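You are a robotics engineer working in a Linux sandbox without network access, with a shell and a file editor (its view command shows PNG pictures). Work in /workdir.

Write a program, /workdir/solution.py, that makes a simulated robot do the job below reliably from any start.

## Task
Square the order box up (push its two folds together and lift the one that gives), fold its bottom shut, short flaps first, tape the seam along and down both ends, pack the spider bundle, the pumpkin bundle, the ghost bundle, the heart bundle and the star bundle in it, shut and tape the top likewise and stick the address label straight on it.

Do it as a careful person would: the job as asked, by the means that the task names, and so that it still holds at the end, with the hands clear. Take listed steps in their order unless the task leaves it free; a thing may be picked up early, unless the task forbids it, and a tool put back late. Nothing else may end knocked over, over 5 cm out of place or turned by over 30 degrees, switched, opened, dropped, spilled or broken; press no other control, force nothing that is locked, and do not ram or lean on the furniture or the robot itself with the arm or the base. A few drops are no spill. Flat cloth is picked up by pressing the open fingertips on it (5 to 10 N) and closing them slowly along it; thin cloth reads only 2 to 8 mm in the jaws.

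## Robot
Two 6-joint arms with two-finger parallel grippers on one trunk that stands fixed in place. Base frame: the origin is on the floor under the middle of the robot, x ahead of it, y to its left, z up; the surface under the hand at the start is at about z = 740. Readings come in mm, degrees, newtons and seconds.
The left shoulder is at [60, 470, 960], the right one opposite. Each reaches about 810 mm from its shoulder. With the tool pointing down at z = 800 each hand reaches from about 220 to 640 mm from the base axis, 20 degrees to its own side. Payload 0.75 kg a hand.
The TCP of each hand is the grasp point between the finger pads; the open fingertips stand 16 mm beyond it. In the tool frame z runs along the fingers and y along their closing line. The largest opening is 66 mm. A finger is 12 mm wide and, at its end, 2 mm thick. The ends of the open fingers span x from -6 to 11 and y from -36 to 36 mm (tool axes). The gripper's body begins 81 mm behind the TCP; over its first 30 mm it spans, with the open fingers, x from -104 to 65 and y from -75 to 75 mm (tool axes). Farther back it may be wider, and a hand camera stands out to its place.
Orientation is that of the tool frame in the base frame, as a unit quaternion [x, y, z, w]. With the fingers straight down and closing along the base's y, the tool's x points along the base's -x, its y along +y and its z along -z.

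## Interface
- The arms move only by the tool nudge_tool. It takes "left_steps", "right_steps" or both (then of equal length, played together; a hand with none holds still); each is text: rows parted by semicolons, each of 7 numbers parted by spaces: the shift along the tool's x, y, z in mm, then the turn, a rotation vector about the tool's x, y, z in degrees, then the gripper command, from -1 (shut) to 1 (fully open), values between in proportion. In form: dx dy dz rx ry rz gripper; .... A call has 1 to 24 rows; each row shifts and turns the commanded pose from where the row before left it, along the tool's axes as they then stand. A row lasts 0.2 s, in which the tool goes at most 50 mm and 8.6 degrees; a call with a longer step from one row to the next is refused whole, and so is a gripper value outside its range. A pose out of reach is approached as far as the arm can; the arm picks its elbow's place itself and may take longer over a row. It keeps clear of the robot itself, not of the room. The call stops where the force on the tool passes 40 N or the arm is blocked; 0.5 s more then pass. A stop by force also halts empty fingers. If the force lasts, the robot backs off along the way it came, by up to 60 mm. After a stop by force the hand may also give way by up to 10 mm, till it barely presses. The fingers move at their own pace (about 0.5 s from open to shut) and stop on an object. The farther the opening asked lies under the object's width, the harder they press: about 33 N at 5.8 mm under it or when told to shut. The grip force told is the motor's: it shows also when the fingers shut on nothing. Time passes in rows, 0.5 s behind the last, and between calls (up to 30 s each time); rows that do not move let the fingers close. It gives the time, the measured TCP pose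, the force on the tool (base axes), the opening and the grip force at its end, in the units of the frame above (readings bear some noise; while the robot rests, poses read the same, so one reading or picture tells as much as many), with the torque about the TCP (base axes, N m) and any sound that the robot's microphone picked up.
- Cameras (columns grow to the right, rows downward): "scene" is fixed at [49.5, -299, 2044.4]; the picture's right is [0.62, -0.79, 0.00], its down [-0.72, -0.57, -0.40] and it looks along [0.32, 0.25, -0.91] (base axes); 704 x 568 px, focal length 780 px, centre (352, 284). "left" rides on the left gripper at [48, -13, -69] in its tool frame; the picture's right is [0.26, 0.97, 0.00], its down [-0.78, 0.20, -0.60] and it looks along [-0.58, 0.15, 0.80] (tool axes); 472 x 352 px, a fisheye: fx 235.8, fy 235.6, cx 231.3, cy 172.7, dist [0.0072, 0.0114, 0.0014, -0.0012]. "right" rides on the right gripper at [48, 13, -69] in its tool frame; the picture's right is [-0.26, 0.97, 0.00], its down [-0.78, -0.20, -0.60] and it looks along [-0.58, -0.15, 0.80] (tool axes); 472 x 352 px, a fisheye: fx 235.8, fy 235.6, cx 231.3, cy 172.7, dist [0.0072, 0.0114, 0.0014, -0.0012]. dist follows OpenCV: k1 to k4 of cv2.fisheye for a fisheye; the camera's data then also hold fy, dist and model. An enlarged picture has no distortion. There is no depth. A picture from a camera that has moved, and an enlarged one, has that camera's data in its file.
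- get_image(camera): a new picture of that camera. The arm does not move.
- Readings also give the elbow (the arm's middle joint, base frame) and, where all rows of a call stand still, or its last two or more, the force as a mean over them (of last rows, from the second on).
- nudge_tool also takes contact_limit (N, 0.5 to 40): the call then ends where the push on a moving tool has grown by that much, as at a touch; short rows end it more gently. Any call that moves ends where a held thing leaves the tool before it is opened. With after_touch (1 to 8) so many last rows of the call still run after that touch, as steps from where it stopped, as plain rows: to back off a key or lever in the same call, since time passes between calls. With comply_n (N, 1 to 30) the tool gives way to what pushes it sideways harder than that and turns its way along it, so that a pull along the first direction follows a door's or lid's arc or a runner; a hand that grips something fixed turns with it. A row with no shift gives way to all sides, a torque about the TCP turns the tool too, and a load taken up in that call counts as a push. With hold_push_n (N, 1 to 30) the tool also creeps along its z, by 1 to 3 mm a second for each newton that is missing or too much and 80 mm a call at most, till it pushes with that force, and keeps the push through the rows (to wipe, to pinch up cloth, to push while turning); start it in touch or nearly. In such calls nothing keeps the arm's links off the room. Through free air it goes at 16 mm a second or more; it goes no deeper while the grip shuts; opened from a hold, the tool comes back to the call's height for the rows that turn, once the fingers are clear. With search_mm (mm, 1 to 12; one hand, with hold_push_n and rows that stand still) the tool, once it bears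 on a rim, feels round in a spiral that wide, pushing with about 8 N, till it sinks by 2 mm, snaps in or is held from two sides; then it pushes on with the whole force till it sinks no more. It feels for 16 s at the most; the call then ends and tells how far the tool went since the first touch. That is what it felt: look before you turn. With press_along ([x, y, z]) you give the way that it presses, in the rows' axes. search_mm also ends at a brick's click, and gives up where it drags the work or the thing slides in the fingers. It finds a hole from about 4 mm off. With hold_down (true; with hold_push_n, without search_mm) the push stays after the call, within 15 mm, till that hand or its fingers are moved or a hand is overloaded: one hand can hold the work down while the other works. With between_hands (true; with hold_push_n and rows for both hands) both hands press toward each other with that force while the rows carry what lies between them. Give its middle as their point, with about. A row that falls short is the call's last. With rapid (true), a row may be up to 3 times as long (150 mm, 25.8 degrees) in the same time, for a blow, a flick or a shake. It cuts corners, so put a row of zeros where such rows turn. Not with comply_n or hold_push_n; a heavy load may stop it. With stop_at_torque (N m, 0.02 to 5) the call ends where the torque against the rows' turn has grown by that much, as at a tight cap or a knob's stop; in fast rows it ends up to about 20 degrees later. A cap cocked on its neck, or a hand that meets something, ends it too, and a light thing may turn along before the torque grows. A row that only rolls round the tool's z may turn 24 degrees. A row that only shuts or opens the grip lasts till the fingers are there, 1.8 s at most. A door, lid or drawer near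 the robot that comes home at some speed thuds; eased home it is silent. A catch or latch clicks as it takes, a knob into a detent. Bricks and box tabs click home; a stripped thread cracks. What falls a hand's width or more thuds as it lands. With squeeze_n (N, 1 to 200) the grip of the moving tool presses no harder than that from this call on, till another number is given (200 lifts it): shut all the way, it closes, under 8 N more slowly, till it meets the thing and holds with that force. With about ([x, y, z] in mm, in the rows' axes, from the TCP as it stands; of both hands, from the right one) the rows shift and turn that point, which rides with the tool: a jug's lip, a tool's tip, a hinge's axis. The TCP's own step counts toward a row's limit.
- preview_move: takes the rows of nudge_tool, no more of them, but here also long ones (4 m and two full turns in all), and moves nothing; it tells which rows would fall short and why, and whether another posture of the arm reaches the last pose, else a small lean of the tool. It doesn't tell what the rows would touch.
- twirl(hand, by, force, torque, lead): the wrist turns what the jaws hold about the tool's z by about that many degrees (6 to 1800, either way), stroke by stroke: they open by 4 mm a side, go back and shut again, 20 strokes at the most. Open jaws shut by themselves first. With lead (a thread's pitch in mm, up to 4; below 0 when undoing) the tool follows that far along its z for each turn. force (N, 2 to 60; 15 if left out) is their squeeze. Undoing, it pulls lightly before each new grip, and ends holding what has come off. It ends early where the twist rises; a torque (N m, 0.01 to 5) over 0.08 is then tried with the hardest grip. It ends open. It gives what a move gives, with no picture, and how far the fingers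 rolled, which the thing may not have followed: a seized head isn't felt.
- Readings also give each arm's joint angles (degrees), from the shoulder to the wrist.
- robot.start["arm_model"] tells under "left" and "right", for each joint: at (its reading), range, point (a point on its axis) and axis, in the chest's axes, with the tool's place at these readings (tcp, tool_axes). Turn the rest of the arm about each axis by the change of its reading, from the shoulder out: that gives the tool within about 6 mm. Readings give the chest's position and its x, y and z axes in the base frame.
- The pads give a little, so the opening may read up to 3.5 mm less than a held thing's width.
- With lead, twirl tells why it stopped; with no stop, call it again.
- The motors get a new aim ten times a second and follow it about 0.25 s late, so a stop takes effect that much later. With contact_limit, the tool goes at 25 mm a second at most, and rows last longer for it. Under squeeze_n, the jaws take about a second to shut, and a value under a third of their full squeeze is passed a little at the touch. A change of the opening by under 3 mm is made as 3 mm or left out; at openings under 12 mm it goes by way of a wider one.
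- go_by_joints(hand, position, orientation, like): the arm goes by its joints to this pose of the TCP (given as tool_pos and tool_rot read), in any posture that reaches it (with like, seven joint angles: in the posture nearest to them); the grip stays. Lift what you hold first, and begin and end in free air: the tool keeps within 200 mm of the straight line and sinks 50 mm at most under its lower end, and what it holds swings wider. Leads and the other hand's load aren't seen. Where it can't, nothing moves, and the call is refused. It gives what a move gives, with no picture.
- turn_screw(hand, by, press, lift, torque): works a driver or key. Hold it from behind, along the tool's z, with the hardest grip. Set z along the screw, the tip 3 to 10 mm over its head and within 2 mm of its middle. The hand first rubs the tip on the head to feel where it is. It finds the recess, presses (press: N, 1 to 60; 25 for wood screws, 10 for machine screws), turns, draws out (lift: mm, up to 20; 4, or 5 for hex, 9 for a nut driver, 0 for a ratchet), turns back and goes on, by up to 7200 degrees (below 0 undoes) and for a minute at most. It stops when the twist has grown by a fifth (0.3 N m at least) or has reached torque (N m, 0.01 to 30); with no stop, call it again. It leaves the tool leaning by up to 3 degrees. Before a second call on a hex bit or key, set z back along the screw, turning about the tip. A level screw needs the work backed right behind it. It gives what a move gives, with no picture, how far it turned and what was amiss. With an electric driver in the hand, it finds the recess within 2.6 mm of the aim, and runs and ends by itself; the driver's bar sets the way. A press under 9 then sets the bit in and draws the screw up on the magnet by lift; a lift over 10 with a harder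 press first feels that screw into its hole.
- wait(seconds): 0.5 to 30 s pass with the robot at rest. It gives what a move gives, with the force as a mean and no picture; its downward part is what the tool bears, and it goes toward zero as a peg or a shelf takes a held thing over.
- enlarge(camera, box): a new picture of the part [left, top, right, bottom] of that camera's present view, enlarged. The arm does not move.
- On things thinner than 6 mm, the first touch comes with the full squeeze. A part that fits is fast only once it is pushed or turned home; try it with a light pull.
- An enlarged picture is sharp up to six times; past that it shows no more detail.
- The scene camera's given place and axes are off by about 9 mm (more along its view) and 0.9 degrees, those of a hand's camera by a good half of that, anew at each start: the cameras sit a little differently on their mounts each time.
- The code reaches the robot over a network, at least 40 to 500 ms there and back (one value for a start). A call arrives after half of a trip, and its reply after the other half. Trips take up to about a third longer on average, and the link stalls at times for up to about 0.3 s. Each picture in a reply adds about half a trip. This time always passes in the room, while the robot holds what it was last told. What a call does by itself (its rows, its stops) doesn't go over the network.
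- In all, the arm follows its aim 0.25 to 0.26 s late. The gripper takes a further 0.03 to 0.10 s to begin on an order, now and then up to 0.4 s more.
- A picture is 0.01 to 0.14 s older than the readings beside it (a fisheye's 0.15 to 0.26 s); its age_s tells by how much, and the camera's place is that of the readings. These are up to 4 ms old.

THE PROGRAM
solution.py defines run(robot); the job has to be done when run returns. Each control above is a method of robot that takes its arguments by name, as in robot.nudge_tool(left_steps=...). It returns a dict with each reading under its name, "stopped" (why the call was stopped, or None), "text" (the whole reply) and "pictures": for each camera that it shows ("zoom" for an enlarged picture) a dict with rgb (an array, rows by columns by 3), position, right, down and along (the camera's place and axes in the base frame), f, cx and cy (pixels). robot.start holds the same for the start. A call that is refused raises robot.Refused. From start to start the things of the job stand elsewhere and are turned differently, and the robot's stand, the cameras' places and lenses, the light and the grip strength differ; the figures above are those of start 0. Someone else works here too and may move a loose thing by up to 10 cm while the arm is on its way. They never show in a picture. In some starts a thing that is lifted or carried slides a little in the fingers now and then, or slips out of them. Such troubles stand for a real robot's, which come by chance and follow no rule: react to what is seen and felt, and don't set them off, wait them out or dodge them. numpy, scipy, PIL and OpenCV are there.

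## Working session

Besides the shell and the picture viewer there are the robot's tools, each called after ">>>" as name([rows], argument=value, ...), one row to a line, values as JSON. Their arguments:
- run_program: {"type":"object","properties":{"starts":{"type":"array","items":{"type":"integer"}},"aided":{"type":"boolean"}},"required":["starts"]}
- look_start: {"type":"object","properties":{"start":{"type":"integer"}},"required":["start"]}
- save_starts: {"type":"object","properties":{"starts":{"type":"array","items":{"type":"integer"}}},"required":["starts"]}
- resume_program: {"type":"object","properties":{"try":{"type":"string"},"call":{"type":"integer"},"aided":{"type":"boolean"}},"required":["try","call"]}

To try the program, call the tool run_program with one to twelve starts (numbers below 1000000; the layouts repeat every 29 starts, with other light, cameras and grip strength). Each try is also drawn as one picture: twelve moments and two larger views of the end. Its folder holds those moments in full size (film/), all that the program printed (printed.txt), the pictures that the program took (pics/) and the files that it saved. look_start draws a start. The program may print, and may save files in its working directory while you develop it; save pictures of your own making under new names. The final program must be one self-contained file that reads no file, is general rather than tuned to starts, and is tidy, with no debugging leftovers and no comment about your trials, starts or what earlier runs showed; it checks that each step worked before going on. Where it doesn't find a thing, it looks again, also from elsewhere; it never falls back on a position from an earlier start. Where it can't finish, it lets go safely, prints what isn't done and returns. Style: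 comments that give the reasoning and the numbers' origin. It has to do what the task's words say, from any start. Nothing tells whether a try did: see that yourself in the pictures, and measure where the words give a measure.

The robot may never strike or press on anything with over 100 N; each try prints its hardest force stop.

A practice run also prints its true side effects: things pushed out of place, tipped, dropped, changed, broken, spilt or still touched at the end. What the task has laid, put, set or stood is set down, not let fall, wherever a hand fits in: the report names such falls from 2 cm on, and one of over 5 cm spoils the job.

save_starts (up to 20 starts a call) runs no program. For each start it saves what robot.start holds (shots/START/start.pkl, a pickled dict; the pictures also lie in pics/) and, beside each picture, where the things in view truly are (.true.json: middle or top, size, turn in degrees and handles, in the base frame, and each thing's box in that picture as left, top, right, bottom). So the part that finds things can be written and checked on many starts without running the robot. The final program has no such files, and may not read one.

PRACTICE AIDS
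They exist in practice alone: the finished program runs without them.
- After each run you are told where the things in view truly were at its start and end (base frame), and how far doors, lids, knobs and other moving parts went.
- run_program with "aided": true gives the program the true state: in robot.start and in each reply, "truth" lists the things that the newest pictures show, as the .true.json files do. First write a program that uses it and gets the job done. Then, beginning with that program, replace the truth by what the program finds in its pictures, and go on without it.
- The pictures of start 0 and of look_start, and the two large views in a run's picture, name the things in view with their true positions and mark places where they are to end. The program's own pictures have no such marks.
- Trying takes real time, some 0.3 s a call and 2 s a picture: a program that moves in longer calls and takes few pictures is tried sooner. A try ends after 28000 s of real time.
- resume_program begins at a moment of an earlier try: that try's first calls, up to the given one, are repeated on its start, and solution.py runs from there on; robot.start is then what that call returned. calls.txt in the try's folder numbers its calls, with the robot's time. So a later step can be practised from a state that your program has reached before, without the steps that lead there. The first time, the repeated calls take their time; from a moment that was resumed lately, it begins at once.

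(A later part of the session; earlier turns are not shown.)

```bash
        """Slide the flat box under the fingertips. It may slip under them, so it can take several goes."""
        for _ in range(4):
            way = self.way_to_room(self.stand)
            if way is None:
                return
            paths, above = {hand: self.dragging(hand, way) for hand in HANDS}, 85 + 2 * HALF_WIDE * sin(self.box.shear)
            self.to(**{hand: path[0].moved(above * Z) for hand, path in paths.items()})
            self.see(*CAMERAS, moved=(6, 2), shear=self.box.shear / 8)
            if norm(self.place - way[0]) < 15:
                self.go(mm=15, touching=True, **{hand: path[0].moved(15 * Z) for hand, path in paths.items()})
                self.go(mm=8, touching=True, **{hand: [pose.but(push=-6 * Z) for pose in path] for hand, path in paths.items()})
                self.go(mm=15, **{hand: [path[-1].moved(up * Z) for up in (5, above)] for hand, path in paths.items()})
                self.place = way[-1]
                self.see(*CAMERAS, moved=(40, 20), shear=self.box.shear / 8)

    def set_stop(self):
        """Set the left tip on the table at the left fold, where it cannot ride up over it. The right tip will have to
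        find the seam between two layers of card, so the table's height is felt first. Gives it for each hand."""
        self.approach(lambda: at_folds(self.flat, 15, (100, 100)), shear=self.box.shear / 8)
        flat = self.flat
        self.go(**both([at_folds(flat, 15, (up, up)) for up in (80, 16)]))
        self.feel_down(**at_folds(flat, 15, (7, 7)))
        table = np.array([arm.pose.p[2] for arm in self.arm.values()]) - TABLE
        # A tip that is pressed on the table sticks there, so it is lifted for the way.
        self.go(mm=5, touching=True, **at_folds(flat, 15, table + (3, 11)))
        stop = at_folds(flat, 0, table)['left']
        self.go(mm=3, touching=True, left=[stop.moved(2 * Z), stop.but(push=4 * flat.u - 5 * Z)])
        return table

    def open_folds(self, table, seam):
        """Push the folds together and lift the right one, by a tip that high over the table."""
        left, right, flat = self.arm['left'], self.arm['right'], self.flat

        def tips(out, push, lift=0):
            """The table's friction bears some of the push for the left tip."""
            poses = at_folds(flat, out, table + (0, seam + lift), push)
            return {**poses, 'left': poses['left'].but(push=0.75 * push * flat.u - 5 * Z)}

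        self.go(mm=4, right=tips(7, 0)['right'])
        self.settle('right')
        self.go(mm=3, touching=True, right=tips(-3, 0)['right'])
        # The creases buckle under some 25 N. The readings are led to 31 N, since the robot stops at 40.
        push, spans = 10, []
        for lift in (0, 0, 0, 25):
            self.go(mm=3, touching=True, **tips(0, push, lift))
            spans.append(norm(right.pose.p - left.pose.p))
            push += min(0.6 * (31 - max(right.force @ flat.u, -left.force @ flat.u)), 32 - push, 4 if lift else 10)
        peek()
        self.go(mm=5, touching=True, left=tips(0, push)['left'], right=tips(-6, push, 60)['right'])
        peek()
        # A box that opens is 8 mm shorter from fold to fold by now; one that tilts as a plate is not.
        shorter = spans[2] - norm(right.pose.p - left.pose.p)
        log('span', np.array(spans), shorter)
        self.box.shear = 28
        if shorter < 3 or not self.look('scene', moved=(25, 8), shear=8) or self.box.shear < 15:
            self.box.shear = FLAT
            self.go(mm=6, touching=True, **both([tips(0, 6, 4), tips(15, 0, 4)]))
            raise Trouble('the fold did not give')
        # The walls spring back by 50 degrees, so from 76 they stay far enough open for the fingers to get round the fold.
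        flat, stop = self.flat.moved(table[1] * Z), left.pose.but(push=5 * flat.u - 3 * Z)
        arc = [at_rising_fold(flat, shear) for shear in (*np.linspace(min(self.box.shear + 3, 70), 76, 7), *range(68, 19, -8))]
        self.go(mm=8, touching=True, left=[stop] * len(arc), right=[pose.but(push=4 * unit(stop.p - pose.p)) for pose in arc])
        self.go(mm=10, touching=True, right=arc[-1].moved(25 * flat.u))
        self.box.shear = 25
        self.go(right=right.aim.moved(70 * Z))

    def bend_walls(self):
        """Swing the walls up against the left tip, and on past square to where they meet, at 135 degrees.
        From there they spring back to about 84."""
        right = self.arm['right']
        self.to(right=astride_fold(self.flat, self.box.shear).moved(35 * self.flat.u + 65 * Z))
        self.see('right', 'scene', moved=(15, 4), shear=6)
        if self.box.shear < 14:
            raise Trouble('the box has fallen shut')
        flat, start = self.flat, astride_fold(self.flat, self.box.shear)
        self.go(mm=15, right=start.moved(30 * flat.u + 6 * Z))
        self.go(mm=5, touching=True, right=start.moved(3 * Z))
        self.go(mm=7, touching=True, right=[astride_fold(flat, shear, 30, -3 * flat.u) for shear in np.linspace(self.box.shear, 74, 8)])
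        peek()
        # The stop has to make way for the left wall. From then on a push downward keeps the box from sliding.
        pinning = -15 * Z - 4 * flat.u
        self.go(mm=7, deg=4, touching=True, right=[astride_fold(flat, 76, 17, -3 * flat.u), astride_fold(flat, 79, 7, pinning)])
        peek()
        if abs(right.pose.p[2] - right.aim.p[2]) > 9:
            raise Trouble('the fingers have missed the fold')
        stop = self.arm['left'].pose
        self.go(mm=12, touching=True, left=[stop.moved(up * Z - out * flat.u) for out, up in ((12, 10), (50, 65), (120, 130))],
                right=[astride_fold(flat, shear, 5, pinning) for shear in (82, 88, 96)])
        self.box.shear = 96
        if self.look('left', 'scene', moved=(30, 6), shear=8) and self.box.shear < 85:
            raise Trouble('the box slides instead of bending')
        flat = self.flat
        self.park('left')
        self.go(mm=7, touching=True, right=[astride_fold(flat, shear, 4, -down * Z - on * flat.u)
                                            for shear, down, on in ((105, 13, 2), (115, 10, 1), (125, 8, 0), (135, 8, 0))])
        peek()
        self.go(mm=8, touching=True, right=[astride_fold(flat, shear, 4).moved((128 - shear) / 5 * Z) for shear in range(128, 87, -8)])
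        self.go(right=[right.aim.moved(out * flat.u + up * Z) for out, up in ((8, 20), (50, 90))])
        self.box.shear = 84
        self.see('scene', 'right', moved=(40, 10), shear=8)
        if self.box.shear < 70:
            raise Trouble('the box does not stay square')

    def stand_up(self):
        """Take the tube by its upper near flap and stand it on its far flaps, at the place where it is to be shut."""
        if not self.box.lying:
            return
        slant, _ = self.flap_slant(self.place, self.stand)

        def lying():
            return self.flat._replace(c=self.box.middle(self.place))

        def held(depth):
            return on_upper_flap(lying(), 0, depth, 12, slant).moved(HALF_WIDE * cos(self.box.shear) * self.flat.u)

        self.approach(lambda: {'right': held(-35).moved(30 * Z).but(gap=54)})
        self.go(right=held(-15).moved(6 * Z))
        self.go(mm=10, right=held(30))
        self.grip(right=0)
        if not 1 < self.arm['right'].width < 7:
            raise Trouble('the fingers have missed the flap')
        middle = np.r_[lying().c[:2], self.place[2]]
        path = [standing_up(middle, self.stand, slant, t).moved(HALF_WIDE * cos(self.box.shear) * heading(yaw))
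                for t, yaw in np.linspace((0, middle[2]), (1, self.stand[2]), 10)]
        self.go(mm=12, deg=4, touching=True, right=path)
        self.go(mm=5, touching=True, right=path[-1].moved(-40 * Z))
        peek()
        self.box.lying, self.place = False, self.stand
        self.grip(right=54)
        self.go(mm=12, right=path[-1].moved(20 * Z - 8 * self.flat.e))
        self.see('scene', 'right', moved=(40, 15), shear=8, flaps=5)

    # ------------------------------------------------------------ folding

    def fold_flaps(self):
        """Fold whichever flaps of the upper end still stand, the short ones first."""
        def attempt():
            if self.box.flaps[[1, 3]].max() < 10:
                if self.box.far_flaps:
                    self.carry_open_box(self.choose_stand(self.top.c[2]))
                else:
                    self.lock_square()
            if self.box.flaps[[1, 3]].min() < 55:
                self.fold_short_flaps()
            if self.box.flaps[[0, 2]].min() < 30:
                self.fold_long_flaps()

        self.again(attempt, with_flaps((0, 0, 0, 0), (0, 17, 0, -17), (0, 30, 0, 30), (0, 80, 0, 80), (18, 85, 18, 85), (45, 88, 45, 88)), 5)

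    def lock_square(self):
        """A short flap that leans in by 16 degrees keeps the tube square, but only a square tube lets it in.
        So both are gripped, which squares it, and the right one is bent in while the left hand makes way."""
        self.approach(lambda: {hand: pose.but(gap=50) for hand, pose in astride_short_flaps(self.top, 12, 115).items()}, shear=3)
        top = self.top
        self.go(**astride_short_flaps(top, 8, 88))
        self.go(mm=12, **astride_short_flaps(top, 4, 50))
        self.pinch_short_flaps()
        peek()
        if norm(self.place - self.stand) > 25:
            top = Site.of(self.stand, top.c[2])
            self.go(mm=8, deg=3, touching=True, **astride_short_flaps(top, 4, 54))
            self.place = self.stand
        self.go(deg=4, touching=True, **both([astride_short_flaps(top, angle, 50) for angle in (10, 20, 30, 42)]))
        peek()
        self.grip(left=OPEN, right=OPEN)
        self.go(**astride_short_flaps(top, 25, 115))
        self.box.shear, self.box.flaps = 89, np.array([0, 17, 0, -17.0])
        self.see(*CAMERAS, moved=(20, 8), shear=3, flaps=(3, 8, 3, 8))

    def pinch_short_flaps(self):
        self.grip(left=0, right=0)
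        if not all(1 < arm.width < 7 for arm in self.arm.values()):
            raise Trouble('the fingers have missed a short flap')

    def fold_short_flaps(self):
        """Card springs back by some 50 degrees, so the flaps are pushed on into the box, to 130, and left there a
        while to creep. Both go at once: one alone would slide the box."""
        def tips(angles, off=0):
            return {hand: on_short_flap(self.top, hand, angle, off) for hand, angle in zip(HANDS, np.broadcast_to(angles, 2))}

        begin = np.minimum(self.box.flaps[[3, 1]], 17)
        self.approach(lambda: {hand: pose.moved(45 * Z) for hand, pose in tips(begin, 18).items()})
        self.go(**tips(begin, 12))
        self.go(mm=6, touching=True, **both([tips(angles) for angles in (*np.linspace(begin, (40, 40), 5), *range(50, 101, 10))]))
        peek()
        # The flaps may meet the bundles before the end, which does no harm.
        with contextlib.suppress(Stopped):
            self.go(mm=6, touching=True, **both([tips(angle) for angle in (110, 120, 130)]))
        peek()
        self.call('wait', seconds=20)
        self.go(mm=8, touching=True, **both([tips(angle, 1) for angle in range(120, 59, -10)]))
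        self.go(**{hand: pose.moved(40 * Z) for hand, pose in tips(50, 25).items()})
        self.box.flaps = np.array([0, 80, 0, 80.0])
        self.see(*CAMERAS, moved=(20, 8), flaps=(3, 6, 3, 6))

    def fold_long_flaps(self):
        """The long flaps jam on short ones that stand up at all. So the right hand holds these down until the far
        flap lies over them, and then fetches the near one. One hand always presses the box on the table."""
        self.approach(lambda: {'left': over_long_flap(self.top, 'left', 0, 50), 'right': between_short_flaps(self.top, 85, 33)})
        top = self.top

        def start(hand, most):
            self.go(**{hand: over_long_flap(top, hand, 0, 10)})
            self.go(mm=5, touching=True, **{hand: [over_long_flap(top, hand, angle, force=10) for angle in (3, 10, 20, 30, most)]})
            peek()
            if self.lag(hand) > 16:
                raise Trouble('a long flap jams')

        self.go(right=between_short_flaps(top, 60, 33))
        self.settle('right')
        self.go(mm=10, touching=True, right=between_short_flaps(top, 1, 33))
        self.grip(right=60)
        self.go(mm=5, touching=True, right=between_short_flaps(top, -15, 60))
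        peek()
        start('left', 42)
        self.grip(right=33)
        self.go(mm=15, right=between_short_flaps(top, 100, 33).moved(-13 * top.e))
        self.box.flaps = np.array([0, 88, 42, 88.0])
        self.to(right=over_long_flap(top, 'right', 0, 35))
        start('right', 45)
        # Bent that far, a flap stays at about 18 degrees, and a fingertip on its face can take it on from there.
        for hand in ('right', 'left'):
            self.go(mm=9, touching=True, **{hand: [over_long_flap(top, hand, 30), over_long_flap(top, hand, 18, 12)]})
            self.go(mm=15, **{hand: [on_long_flap(top, hand, 15, 30).moved(25 * Z), on_long_flap(top, hand, 15, 10)]})
            self.go(mm=6, touching=True, **{hand: [on_long_flap(top, hand, angle, force=np.interp(angle, (15, 45, 81, 92), (0, 7, 7, 11)))
                                                   for angle in range(15, 93, 11)]})
            peek()
        if self.lag(*HANDS) > 16:
            raise Trouble('the long flaps do not shut')
        self.call('wait', seconds=15)
        self.go(mm=8, touching=True, **both([{hand: on_long_flap(top, hand, angle, off) for hand in HANDS}
                                             for angle, off in ((88, 0), (75, 0), (60, 0), (45, 3), (45, 45))]))
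        self.box.flaps = np.array([45, 88, 45, 88.0])
        self.see(*CAMERAS, moved=(20, 8), flaps=(10, 2, 10, 2))
        if self.box.flaps[[0, 2]].min() < 25:
            raise Trouble('a long flap has sprung back')

    # ------------------------------------------------------------ taping

    def tape_seam(self):
        """Where the tape has not taken, another strip goes over it."""
        shapes = with_flaps((45, 88, 45, 88), (90, 90, 90, 90))
        for _ in range(3):
            self.again(lambda: self.slide_box(self.choose_taping()), shapes)
            self.again(self.take_gun, shapes)
            try:
                self.hold_flaps()
                self.tape_right_end()
                self.tape_along()
                self.tape_left_end()
            except Trouble as trouble:
                say(f'{trouble}; taping again', [f.name for f in traceback.extract_tb(trouble.__traceback__)][1:4])
                self.back_off()
            self.again(self.put_gun_back, shapes)
            if self.again(self.tape_shows, shapes):
                return
            say('no tape; trying again')
            self.find_box(shapes)
        raise Trouble('the tape does not take all along')

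    def take_gun(self):
        """The hand's own camera has the last word on where the handle is."""
        arm = self.arm['right']
        if arm.load is not None and arm.width > 15:
            return
        # A gun that has slipped out goes back to where it was first taken.
        way_back = arm.way_back
        arm.carry(None)
        for _ in range(4):
            self.to(right=over_gun(self.gun, self.gun_twist(self.gun)))
            view = self.view('right')
            seen = refine([view], HANDLE.plus(HUB), red_like, self.gun)
            log('gun', seen, true_thing('red tape gun'))
            if seen is not None:
                break
            self.seek_gun([view])
        else:
            raise Trouble('the tape gun does not look as it should')
        shot(view, at_place(HANDLE.plus(HUB), seen))
        self.gun, twist = seen, self.gun_twist(seen)
        self.to(right=at_handle(seen, 110, twist))
        self.go(right=at_handle(seen, 55, twist))
        self.settle('right')
        self.go(mm=12, right=at_handle(seen, 0, twist))
        self.settle('right', mm=2)
        self.grip(right=0)
        # The handle is 22 mm thick.
        if not 17 < arm.width < 26:
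            raise Trouble('the fingers have missed the handle')
        arm.carry(gun_balls(HANGING), way_back or [laying_gun(seen, hang, twist) for hang in np.linspace(HANG, 0, 7)])
        self.go(mm=8, rest=3, touching=True, right=at_handle(seen, 110, twist))
        self.go(mm=20, right=at_handle(seen, 200, twist))
        self.hold_gun(HANGING)

    def hold_gun(self, grasp):
        arm, self.grasp = self.arm['right'], grasp
        arm.carry(gun_balls(grasp), arm.way_back, grasp.p + grasp.R @ ROLLER)

    def put_gun_back(self):
        self.take_gun()
        self.lay_down('right', self.arm['right'].way_back, 130, 54)
        peek()
        log('gun', self.gun, true_thing('red tape gun'))

    def see_gun(self, mm, deg):
        """Measure how the gun sits in the fingers. The left camera looks along the seam, the scene camera across it."""
        arm, grasp = self.arm['right'], self.grasp
        tool, load, arm.load = arm.pose, arm.load, None
        views = [self.view('left', masked=()), self.view('scene', tool.p + tool.R @ arm.contact)]
        arm.load = load

        def changed(x):
            R = turn(x[3:]) @ grasp.R
            return Pose(grasp.p + x[:3] + (grasp.R - R) @ ROLLER / 4, R)

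        def solids_at(x):
            return TAPE.placed(*changed(x)[:2]).placed(tool.p, tool.R)

        fit = fit_outline(views, solids_at, lambda x: [view.eye for view in views], tape_like, np.zeros(6),
                          np.diag([mm, mm / 2, mm, deg, deg, deg]) ** 2)
        shot_all(views, solids_at(fit.x))
        log('gunfit', fit.good, fit.points, '%.2f' % fit.share, fit.x)
        if fit.share > 0.3:
            self.hold_gun(changed(fit.x))
        log('roller', self.roller(), true_roller(self))

    def twist_gun(self, deg, swing=0):
        """The handle has 6 to 10 degrees of play to either side in the fingers, which a push on the roller takes up.
        Laid far back, the gun also swings away from the hand by a few degrees."""
        R = self.grasp.R @ spin(2, deg + math.degrees(math.asin(self.grasp.R[1, 0]))) @ spin(1, -swing)
        self.hold_gun(Pose(self.grasp.p + (self.grasp.R - R) @ (32 * X), R))

    def roller(self):
        """Where the roller's axis is by the readings: (u, e, z) from the middle of the shut flaps' surface."""
        arm, top = self.arm['right'], self.top
        return (arm.pose.p + arm.pose.R @ arm.contact - top.at(0, 0, 1.5 * CARD)) @ np.column_stack([top.u, top.e, Z])

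    def roll(self, u, z, lean=8, push=(0, 0)):
        """Bring the roller's axis there. The tape's pull and the joints' friction put it off by up to 15 mm, which
        the readings show, so the aim is corrected. Where the roller presses, the aim follows it instead: the push is
        right only if it is reckoned from where the card is met."""
        pressed = np.array([push[0], 0, push[1]]) != 0
        self.sunk = self.sunk * pressed
        for _ in range(3):
            top = self.top._replace(c=self.top.at(*(self.drift + self.sunk)))
            self.go(mm=6, deg=3, touching=True, right=with_roller(top, self.grasp, u, z, lean, push))
            miss = self.roller() - [u, 0, z] - self.sunk
            self.drift = np.clip(self.drift - 0.7 * miss * ~pressed, -20, 20)
            self.sunk = np.clip(self.sunk + 0.7 * miss * pressed, -12, 12)
            if norm(miss * [1, 1.7, 1]) < 5:
                break
        log('roll', (u, z, lean, push), self.roller(), self.drift, self.sunk, true_roller(self))

    def hold_flaps(self):
        """The left hand shuts both long flaps, and keeps the box from sliding under the gun."""
        self.approach(lambda: {'left': across_seam(self.top, 110)}, flaps=(5, 1, 5, 1))
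        top = self.top
        self.go(mm=8, touching=True, left=[across_seam(top, 60), across_seam(top, 0, 5), across_seam(top, 0, 17)])
        self.box.flaps = np.full(4, 90.0)
        self.see('left', 'scene', moved=(10, 4), flaps=1)

    def tape_right_end(self):
        """Up the right end wall, over the edge in the air (pressed, the roller jams there), and the first 60 mm of the seam."""
        wall, self.drift, self.sunk = END_WALL + ROLLER_RADIUS, ZERO, ZERO
        self.to(right=with_roller(self.top, self.grasp, 110, 70))
        for z, mm, deg in ((35, 9, 4), (28, 4, 2)):
            self.go(right=with_roller(self.top, self.grasp, 100, z))
            self.see_gun(mm, deg)
        self.go(right=[with_roller(self.top, self.grasp, *point) for point in ((150, 30), (145, -45, -6))])
        self.roll(wall + 10, -50, -6)
        self.twist_gun(6)
        for z in (-52, -28, -4):
            self.roll(wall, z, 0, (-4, 0))
        self.twist_gun(10)
        self.roll(wall + 2, 28)
        self.roll(90, 28)
        self.see_gun(4, 3)
        for u in (88, 52):
            self.roll(u, ROLLER_RADIUS, push=(0, -4.5))

    def tape_along(self):
        """That much tape holds the flaps shut, so the left hand can make way."""
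        top = self.top
        self.go(mm=10, touching=True, left=[across_seam(top, 0), across_seam(top, 45)])
        self.go(left=beside_seam(top, 40))
        self.go(mm=8, touching=True, left=[beside_seam(top, 0), beside_seam(top, 0, 17)])
        self.look('scene', moved=(6, 2), flaps=1)
        for u, lean in ((10, 8), (-30, 15), (-70, 25), (-102, 35)):
            self.roll(u, ROLLER_RADIUS, lean, (0, -4.5))

    def tape_left_end(self):
        """Down the left end wall with the gun laid back, which keeps its blade off. Raised again, it cuts the tape."""
        wall, top = END_WALL + ROLLER_RADIUS, self.top
        self.roll(-108, 26, 50)
        self.twist_gun(0)
        self.roll(-wall - 10, 18, 62)
        self.roll(-wall - 8, 2, 66)
        self.twist_gun(-6, 4)
        self.roll(-wall, -10, 61, (4.5, 0))
        self.see_gun(3, 3)
        for z in (-12, -32, -52):
            self.roll(-wall, z, 61, (4.5, 0))
        for lean in (48, 38, 28):
            self.roll(-wall, -52, lean, (3, 0))
        self.roll(-wall - 30, -50, 30)
        self.roll(-wall - 100, -10, 20)
        self.roll(-wall - 70, 70)
        self.go(mm=10, left=[beside_seam(top, 0), beside_seam(top, 60)])

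    def tape_shows(self):
        """Whether tape runs along the seam and 35 mm or more down both ends. One spot may be lost in a glint."""
        self.to(**{hand: facing_end(self.top, hand) for hand in HANDS})
        views = self.box_views(*CAMERAS)
        if not fit_box(self.rig, self.box, views, moved=(10, 4), flaps=3).good:
            raise Trouble('the box does not look as it should')
        ends = [self.tape_at([view], [(-SIDE[hand] * END_WALL, z) for z in (-10, -18, -26, -34)]) for hand, view in zip(HANDS, views)]
        log([self.tape_at([view], [(-SIDE[hand] * END_WALL, z) for z in (-42, -50, -58, -66)]) for hand, view in zip(HANDS, views)] and '')
        return all((part < 0.15).sum() <= 1 for part in (self.tape_at(views, SEAM), *ends))

    # ------------------------------------------------------------ moving the box

    def take_corners(self, z, slope, force):
        self.approach(lambda: at_corners(Site.of(self.place, z + 60), slope, out=50), flaps=2)
        site = Site.of(self.place, z)
        self.go(**at_corners(site, slope, out=20))
        self.settle(*HANDS, mm=3)
        self.go(mm=4, touching=True, rest=2, **both([at_corners(site, slope), at_corners(site, slope, force=force)]))

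    def leave_corners(self, site, slope, rolled, up):
        self.go(mm=5, touching=True, **at_corners(site, slope, rolled, out=5))
        self.go(mm=12, **both([at_corners(site.moved(rise * Z), slope, rolled, out=35) for rise in (5, up)]))

    def slide_box(self, new):
        """Shift the box between both hands, when its flaps are folded and give no hold."""
        if norm((new - self.place) * [1, 1, 2]) < 10:
            return
        z = self.top.c[2] - 35
        self.take_corners(z, 50, 6)
        self.go(mm=6, deg=2, touching=True, **both([at_corners(Site.of(place, z), force=6) for place in np.linspace(self.place, new, 4)]))
        self.place = new
        self.leave_corners(Site.of(new, z), 50, 0, 90)
        self.see(*CAMERAS, moved=(15, 6), flaps=4)
        if norm(self.place - new) > 25:
            raise Trouble('the box has not come along')

    def turn_over(self):
        """Hold the box between both hands and roll it over in the air, where its flaps swing clear of all.
        Its outline is the same either way up; the tape tells which it is."""
        self.packing, self.spot = self.choose_packing()
        taped, upright = {'flaps': np.full(4, 90.0), 'far_flaps': 0}, {'flaps': np.zeros(4), 'far_flaps': 90}

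        def bottom_up():
            vars(self.box).update(taped)
            if (self.tape_at(self.box_views('scene'), SEAM) > 0.3).sum() < 4:
                vars(self.box).update(upright)
            return not self.box.far_flaps

        def attempt():
            if self.box.far_flaps and not bottom_up():
                return
            new = self.choose_landing(self.packing)
            site, slope, _ = turning_over(self.place, new)[0]
            self.take_corners(site.c[2], slope, 10)
            path = turning_over(self.place, new)
            self.go(mm=12, deg=4, touching=True, **both([at_corners(*step, force=13) for step in path]))
            peek()
            vars(self.box).update(upright)
            self.place = new
            self.leave_corners(*path[-1], 130)
            self.see(*CAMERAS, moved=(20, 8), flaps=4)
            if bottom_up():
                raise Trouble('the box has not turned over')

        self.again(attempt, [upright])

    def carry_open_box(self, new):
        """Lift it a little by its short flaps and set it down at the new place."""
        if norm(new - self.place) < 15:
            return
        self.approach(lambda: {hand: pose.but(gap=50) for hand, pose in by_short_flaps(self.top, 75).items()})
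        old, poses = self.place, by_short_flaps(self.top)
        self.go(mm=10, touching=True, **poses)
        self.pinch_short_flaps()
        path = [(place, 14) for place in np.linspace(old, new, 6)] + [(new, -1)]
        self.go(mm=10, deg=4, touching=True,
                **{hand: [carried(pose, old, place).moved(up * Z) for place, up in path] for hand, pose in poses.items()})
        peek()
        self.place = new
        self.grip(left=50, right=50)
        self.go(mm=12, **by_short_flaps(self.top, 75))
        self.see(*CAMERAS, moved=(15, 6), flaps=6)

    # ------------------------------------------------------------ packing

    def pack(self, bundle):
        def attempt():
            for hand, arm in self.arm.items():
                # After a failure, a bundle that is still held goes back to where it was taken, for a fresh grip.
                if arm.load is not None and arm.width > 15:
                    self.lay_down(hand, arm.way_back)
                arm.carry(None)
            if norm(self.place - self.packing) > 22:
                self.carry_open_box(self.packing)
            if bundle not in self.bundles:
                self.locate_bundles()
            if bundle in self.unpacked:
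                place, z = self.bundles.pop(bundle)
                if norm(place[:2] - self.spot[:2]) > 25 or abs(wrap(place[2] + bundle.closing - self.spot[2], 180)) > 20:
                    place = self.hand_over(bundle, place, z)
                self.stow(bundle, place)
                self.unpacked.remove(bundle)

        self.again(attempt, times=5)

    def locate_bundles(self):
        """Find those that are not packed yet. One that has slipped may lie anywhere on its way, or in the box already."""
        self.seek_board()
        box, board, middle = self.box.panels(self.place), at_place(BOARD, self.board), (self.board + self.spot) / 2
        views = [self.view('scene', level(place) + (TABLE + 30) * Z) for place in (self.board, self.spot)]

        def find(views):
            found, least = find_bundles(views, self.unpacked, middle, BOARD_TOP + BUNDLE_HEIGHT, box)
            for bundle, place in found.items():
                # Whether it lies on the board or on the table tells the height of its top.
                z = (BOARD_TOP if board.distance(level(place) + (TABLE + 5) * Z) < 5 else TABLE) + BUNDLE_HEIGHT
                found[bundle] = refine_bundle(views, bundle, place, z), z
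                log('locate', bundle.name, found[bundle], true_thing(bundle.name + ' bundle'))
            return found, least * all(place is not None for place, _ in found.values())

        try:
            self.bundles = self.seek('next bundle', find, 0.4, 'left', level(middle) + TABLE * Z, views)
        except Trouble:
            if not self.in_box(self.unpacked[0]):
                raise
            del self.unpacked[0]

    def in_box(self, bundle):
        """Whether the right camera sees that bundle on the floor of the box."""
        floor = level(self.place) + (TABLE + 2 * CARD + BUNDLE_HEIGHT) * Z
        view = self.look_from('right', floor, 290, steep=78)
        found, score = find_bundles([view], [bundle], floor, floor[2])
        log('in box', found, score)
        return score > 0.4 and norm(found[bundle][:2] - floor[:2]) < HALF_LONG

    def take_bundle(self, hand, bundle, place, grip):
        """grip gives the hand's pose for a place of the bundle. The hand's own camera has the last word."""
        arm, pose = self.arm[hand], grip(place)
        self.to(**{hand: pose.moved(-75 * pose.R[:, 2])})
        self.settle(hand, mm=3)
        view = self.view(hand)
        place = refine_bundle([view], bundle, place, pose.p[2] + GRIP_DEPTH)
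        log('seen', bundle.name, place, true_thing(bundle.name + ' bundle'))
        if place is None:
            raise Trouble(f'the {bundle.name} bundle is not where it was')
        shot_bundle(view, bundle, place, pose.p[2] + GRIP_DEPTH)
        pose = grip(place)
        self.go(mm=15, **{hand: pose.moved(-30 * pose.R[:, 2])})
        self.settle(hand)
        self.go(mm=8, touching=True, **{hand: pose})
        if self.lag(hand) > 7:
            raise Trouble(f'a finger has landed on the {bundle.name} bundle')
        self.grip(**{hand: 0})
        if arm.width < 30:
            raise Trouble(f'the fingers have missed the {bundle.name} bundle')
        arm.carry(np.array([[0, 0, 3, 42.0]]), [pose])
        self.go(mm=15, **{hand: arm.aim.moved(70 * Z)})
        log('held', arm.width, true_thing(bundle.name + ' bundle'))
        if arm.width < 30:
            raise Trouble(f'the {bundle.name} bundle has slipped out')

    def hand_over(self, bundle, place, z):
        """The left hand brings a bundle to the spot, leaning as far as its reach asks for. Gives its place there."""
        things = Solids.of([PLATE]).plus(self.box.panels(self.place))

        def taking(place, flip, lean, tilt):
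            return at_bundle(Site.of(place + [0, 0, bundle.closing + flip], z), lean, tilt)

        def leaving(flip, lean):
            return at_bundle(Site.of(self.spot + [0, 0, flip], TABLE + BUNDLE_HEIGHT - 1), lean)

        def worth(flip, lean, tilt, spot_flip):
            """A tilt takes up some of the opening, which has only 11 mm to spare."""
            pose = taking(place, flip, lean, tilt)
            ease = self.ease([('left', pose), ('left', pose.moved(70 * Z)), ('left', leaving(spot_flip, lean))], things)
            return min(ease, 9) - abs(tilt) / 5 - abs(lean - PACKING_LEAN) / 20

        ways = itertools.product((0, 180), (0, 12, 23, 35), range(-20, 21, 5), (0, 180))
        flip, lean, tilt, spot_flip = max(ways, key=lambda way: worth(*way))
        log('how', flip, lean, tilt, spot_flip, worth(flip, lean, tilt, spot_flip))
        self.take_bundle('left', bundle, place, lambda place: taking(place, flip, lean, tilt))
        self.lay_down('left', [leaving(spot_flip, lean)])
        self.to(left=Pose(np.array([340, 280, 950.0]), frame(-Z, x=Y)))
        return self.spot + [0, 0, spot_flip - flip - bundle.closing]

    def stow(self, bundle, place):
        """The right hand takes it from the spot and sets it on the floor of the box."""
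        arm, flip = self.arm['right'], 180 * (cos(place[2] + bundle.closing - self.spot[2]) < 0)

        def grip(place):
            """A long bundle is taken off its middle, to keep it from the wall."""
            site = Site.of(place + [0, 0, bundle.closing + flip], TABLE + BUNDLE_HEIGHT)
            return at_bundle(site, PACKING_LEAN).moved(-max(0, bundle.length / 2 - 33) * site.e)

        self.take_bundle('right', bundle, place, grip)
        self.approach(lambda: {'right': in_slot(self.place, bundle.slot).moved(190 * Z)})
        slot = in_slot(self.place, bundle.slot)
        for up in (160, 70):
            self.go(mm=15, right=slot.moved(up * Z))
            self.settle('right')
        self.go(mm=12, touching=True, right=slot.moved(15 * Z))
        self.go(mm=5, touching=True, right=slot)
        if arm.width < 30 or self.lag('right') > 14:
            raise Trouble(f'the {bundle.name} bundle does not go in')
        self.grip(right=OPEN)
        arm.carry(None)
        self.go(mm=15, right=slot.moved(190 * Z).but(gap=OPEN))
        peek()
        log('stowed', true_in_box(self, bundle.name + ' bundle'))

    # ------------------------------------------------------------ the label

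    def stick_label(self):
        self.again(lambda: self.slide_box(self.choose_labelling()))
        self.again(self.lay_label)
        self.again(self.rub_label)

    def take_label(self):
        """Pinch the end that overhangs the feeder, and peel the label off upward."""
        for _ in range(4):
            view = self.look_from('right', level(self.label) + LABEL_HEIGHT * Z, 210, steep=60)
            seen = refine_label(view, self.label, LABEL_HEIGHT)
            log('label', seen, true_thing('address label'))
            if seen is not None:
                break
            self.seek_label([view])
        else:
            raise Trouble('the label does not look as it should')
        self.label, label = seen, Site.of(seen, LABEL_HEIGHT)
        self.to(right=pinching(label, -70, 60, gap=30))
        self.go(mm=15, right=pinching(label, -65, 0, gap=30))
        self.settle('right')
        self.go(mm=8, right=pinching(label, -36, 4, gap=30))
        self.grip(right=0)
        self.go(mm=6, touching=True, right=[pinching(label, u, up) for u, up in ((-32, 25), (-25, 55), (-25, 110))])
        peek()
        log('label', true_thing('address label'))
        self.arm['right'].carry(np.array([[0, 0, 40, 45.0]]), [pinching(label, -36, 8)])
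        self.to(right=pinching(label_site(self.top), -10, 110))
        if refine_label(self.view('scene', label.c), seen, LABEL_HEIGHT) is not None:
            self.arm['right'].carry(None)
            raise Trouble('the label has stayed on its feeder')

    def lay_label(self):
        """Its free end meets the box first. The left hand holds that down while the right one lets go."""
        if self.arm['right'].load is None:
            self.take_label()
        self.approach(lambda: {'right': pinching(label_site(self.top), -10, 110), 'left': on_label(label_site(self.top), 110, 0, 60)})
        label = label_site(self.top)
        self.go(mm=10, right=pinching(label, -14, 68))
        peek('left')
        log('label', true_thing('address label'))
        self.go(mm=6, touching=True, right=[pinching(label, u, up) for u, up in ((-24, 42), (-32, 22), (-36, 8))])
        self.go(left=on_label(label, 15, 0, 15))
        self.go(mm=5, touching=True, left=[on_label(label, 15, 0), on_label(label, 15, 0, 0, 6)])
        self.go(rest=3, touching=True, right=pinching(label, -36, 9, gap=12))
        self.arm['right'].carry(None)

    def rub_label(self):
        """Rub it on from the middle outward, and see that it lies straight."""
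        label, right = label_site(self.top), self.arm['right']
        if norm(right.pose.p - label.c) < 60:
            self.go(mm=6, touching=True, right=[pinching(label, u, up, gap=12) for u, up in ((-60, 9), (-75, 25))])
        self.park('right')
        self.to(left=on_label(label, 0, 0, 20))
        for e, u in itertools.product((0, -20, 20), (-44, 44)):
            self.go(mm=10, touching=True,
                    left=[on_label(label, 0, e, 6), on_label(label, 0, e, 0, 5), on_label(label, u, e, 0, 5), on_label(label, u, e, 8)])
        self.go(left=on_label(label, 60, 0, 70))
        self.park('left')
        views = self.box_views('scene')
        fit_box(self.rig, self.box, views, moved=(10, 4))
        label = label_site(self.top)
        seen = refine_label(views[0], np.r_[label.c[:2], yaw_of(label.u)], label.c[2])
        say('label', seen, self.place, true_thing('address label'), true_box())
        if seen is None or abs(wrap(seen[2] - self.place[2], 180)) > 6:
            raise Trouble('the label does not lie straight on the box')


def run(robot):
    job = Job(robot)
    steps = job.steps()
    for k, (_, step) in enumerate(steps):
        try:
            step()
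        except Trouble as trouble:
            print(f'Stopped, because {trouble}. Not done: {", ".join(name for name, _ in steps[k:])}.')
            job.give_up()
            return
    print('The box is packed, taped and labelled.')
EOF
cat > /tmp/e2.py <<'EOF'
exec(open('/workdir/dev/ed.py').read())
Ed('1_base.py').rep('import copy\n','import copy\nimport functools\n').rep('import re\n','').save()
Ed('3_motion.py').rep('''        self.load = None            # balls round what it holds
        self.contact = ZERO         # where it pushes, in the tool's axes from the fingertips
        self.read(reply)
        self.restart(self.width)
''','''        self.carry(None)
        self.read(reply)
        self.restart(self.width)

    def carry(self, load, way_back=None, contact=ZERO):
        """Balls round what the hand holds, the poses that would lay it down again, and the point that it pushes with.
        Balls and point are in the tool's axes, from the fingertips."""
        self.load, self.way_back, self.contact = load, way_back, contact
''').rep("        self.sounds = []\n","").rep("        self.sounds += re.findall(r'heard: (.*)', reply['text'])\n","").rep("                if deg: lean_log(self.hand, deg, pose)\n","                lean_log(self.hand, deg, pose)\n").save()
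Ed('4_things.py').rep('''

def find_flat_box''','''# Where the hands' cameras first look for the board, the box, and the gun and the label.
LEFT_PART, MIDDLE_PART, RIGHT_PART = np.array([[440, 190, 770], [450, -100, 750], [470, -420, 780]], float)


def find_flat_box''').rep('''def find_bundles(views, bundles, middle, z):
    """Rough places of these bundles, if their tops, bright in red, are at height z. They are much alike, so the surest
    match goes first, and its spot is then closed to the others."""
    plan = Plan(views, [*middle[:2], z], (520, 520), 1.3)
    image, found, matches = brightest(plan, 0), {}, {}
''','''def find_bundles(views, bundles, middle, z, box=None):
    """Rough places of these bundles, if their tops, bright in red, are at height z, and the least of their scores.
    They are much alike, so the surest match goes first, and its spot is then closed to the others. So is the box."""
    plan = Plan(views, [*middle[:2], z], (520, 680), 1.3)
    image, found, matches, least = brightest(plan, 0), {}, {}, 1
    if box is not None:
        behind = np.isfinite(box.depth(views[0].eye.p, plan.points[::4, ::4] - views[0].eye.p))
        image[cv2.resize(np.uint8(behind), image.shape[::-1]) > 0] = 0.5
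''').rep("        found[best] = matches[best][0]\n","        found[best], least = matches[best][0], min(least, matches[best][1])\n").rep('''found[best][:2]) > 45}
    return found
''','''found[best][:2]) > 45}
    return found, least
''').rep('def refine_bundle(view,','def refine_bundle(views,').rep("plan = Plan([view], [*near[:2], z], (140, 140), 0.7)","plan = Plan(views, [*near[:2], z], (140, 140), 0.7)").save()
Ed('5_poses.py').rep('''        return self.c + u * self.u + e * self.e + z * Z
''','''        return self.c + u * self.u + e * self.e + z * Z

    def moved(self, shift):
        return self._replace(c=self.c + shift)
''').rep("lean=8, push=(0, 0), skew=(0, 0)):","lean=8, push=(0, 0)):").rep("R = turn(skew[0] * top.u + skew[1] * Z) @ gun @ grasp.R.T","R = gun @ grasp.R.T").rep("middle[2]), PACKING_LEAN, tilt)\n","middle[2]), PACKING_LEAN, tilt).but(gap=0)\n").save()
Ed('6_look.py').rep('''        overview, sides = self.view('scene'), {}
        fit_box(self.rig, self.box, [overview], moved=(0, 0), shear=0.1, flaps=0.3, tilt=0.2)
''','''        overview, sides = self.view('scene'), {}
''').save()
EOF
python3 /tmp/e2.py && cat dev/ed.py
```

```text
class Ed:
    def __init__(s,p): s.p='/workdir/src/'+p; s.s=open(s.p).read()
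    def rep(s,a,b):
        assert s.s.count(a)==1, (s.s.count(a), a); s.s=s.s.replace(a,b); return s
    def between(s,a,b,new):
        assert s.s.count(a)==1, (s.s.count(a), a); i=s.s.index(a); j=s.s.index(b,i); s.s=s.s[:i]+new+s.s[j:]; return s
    def save(s): open(s.p,'w').write(s.s)
```

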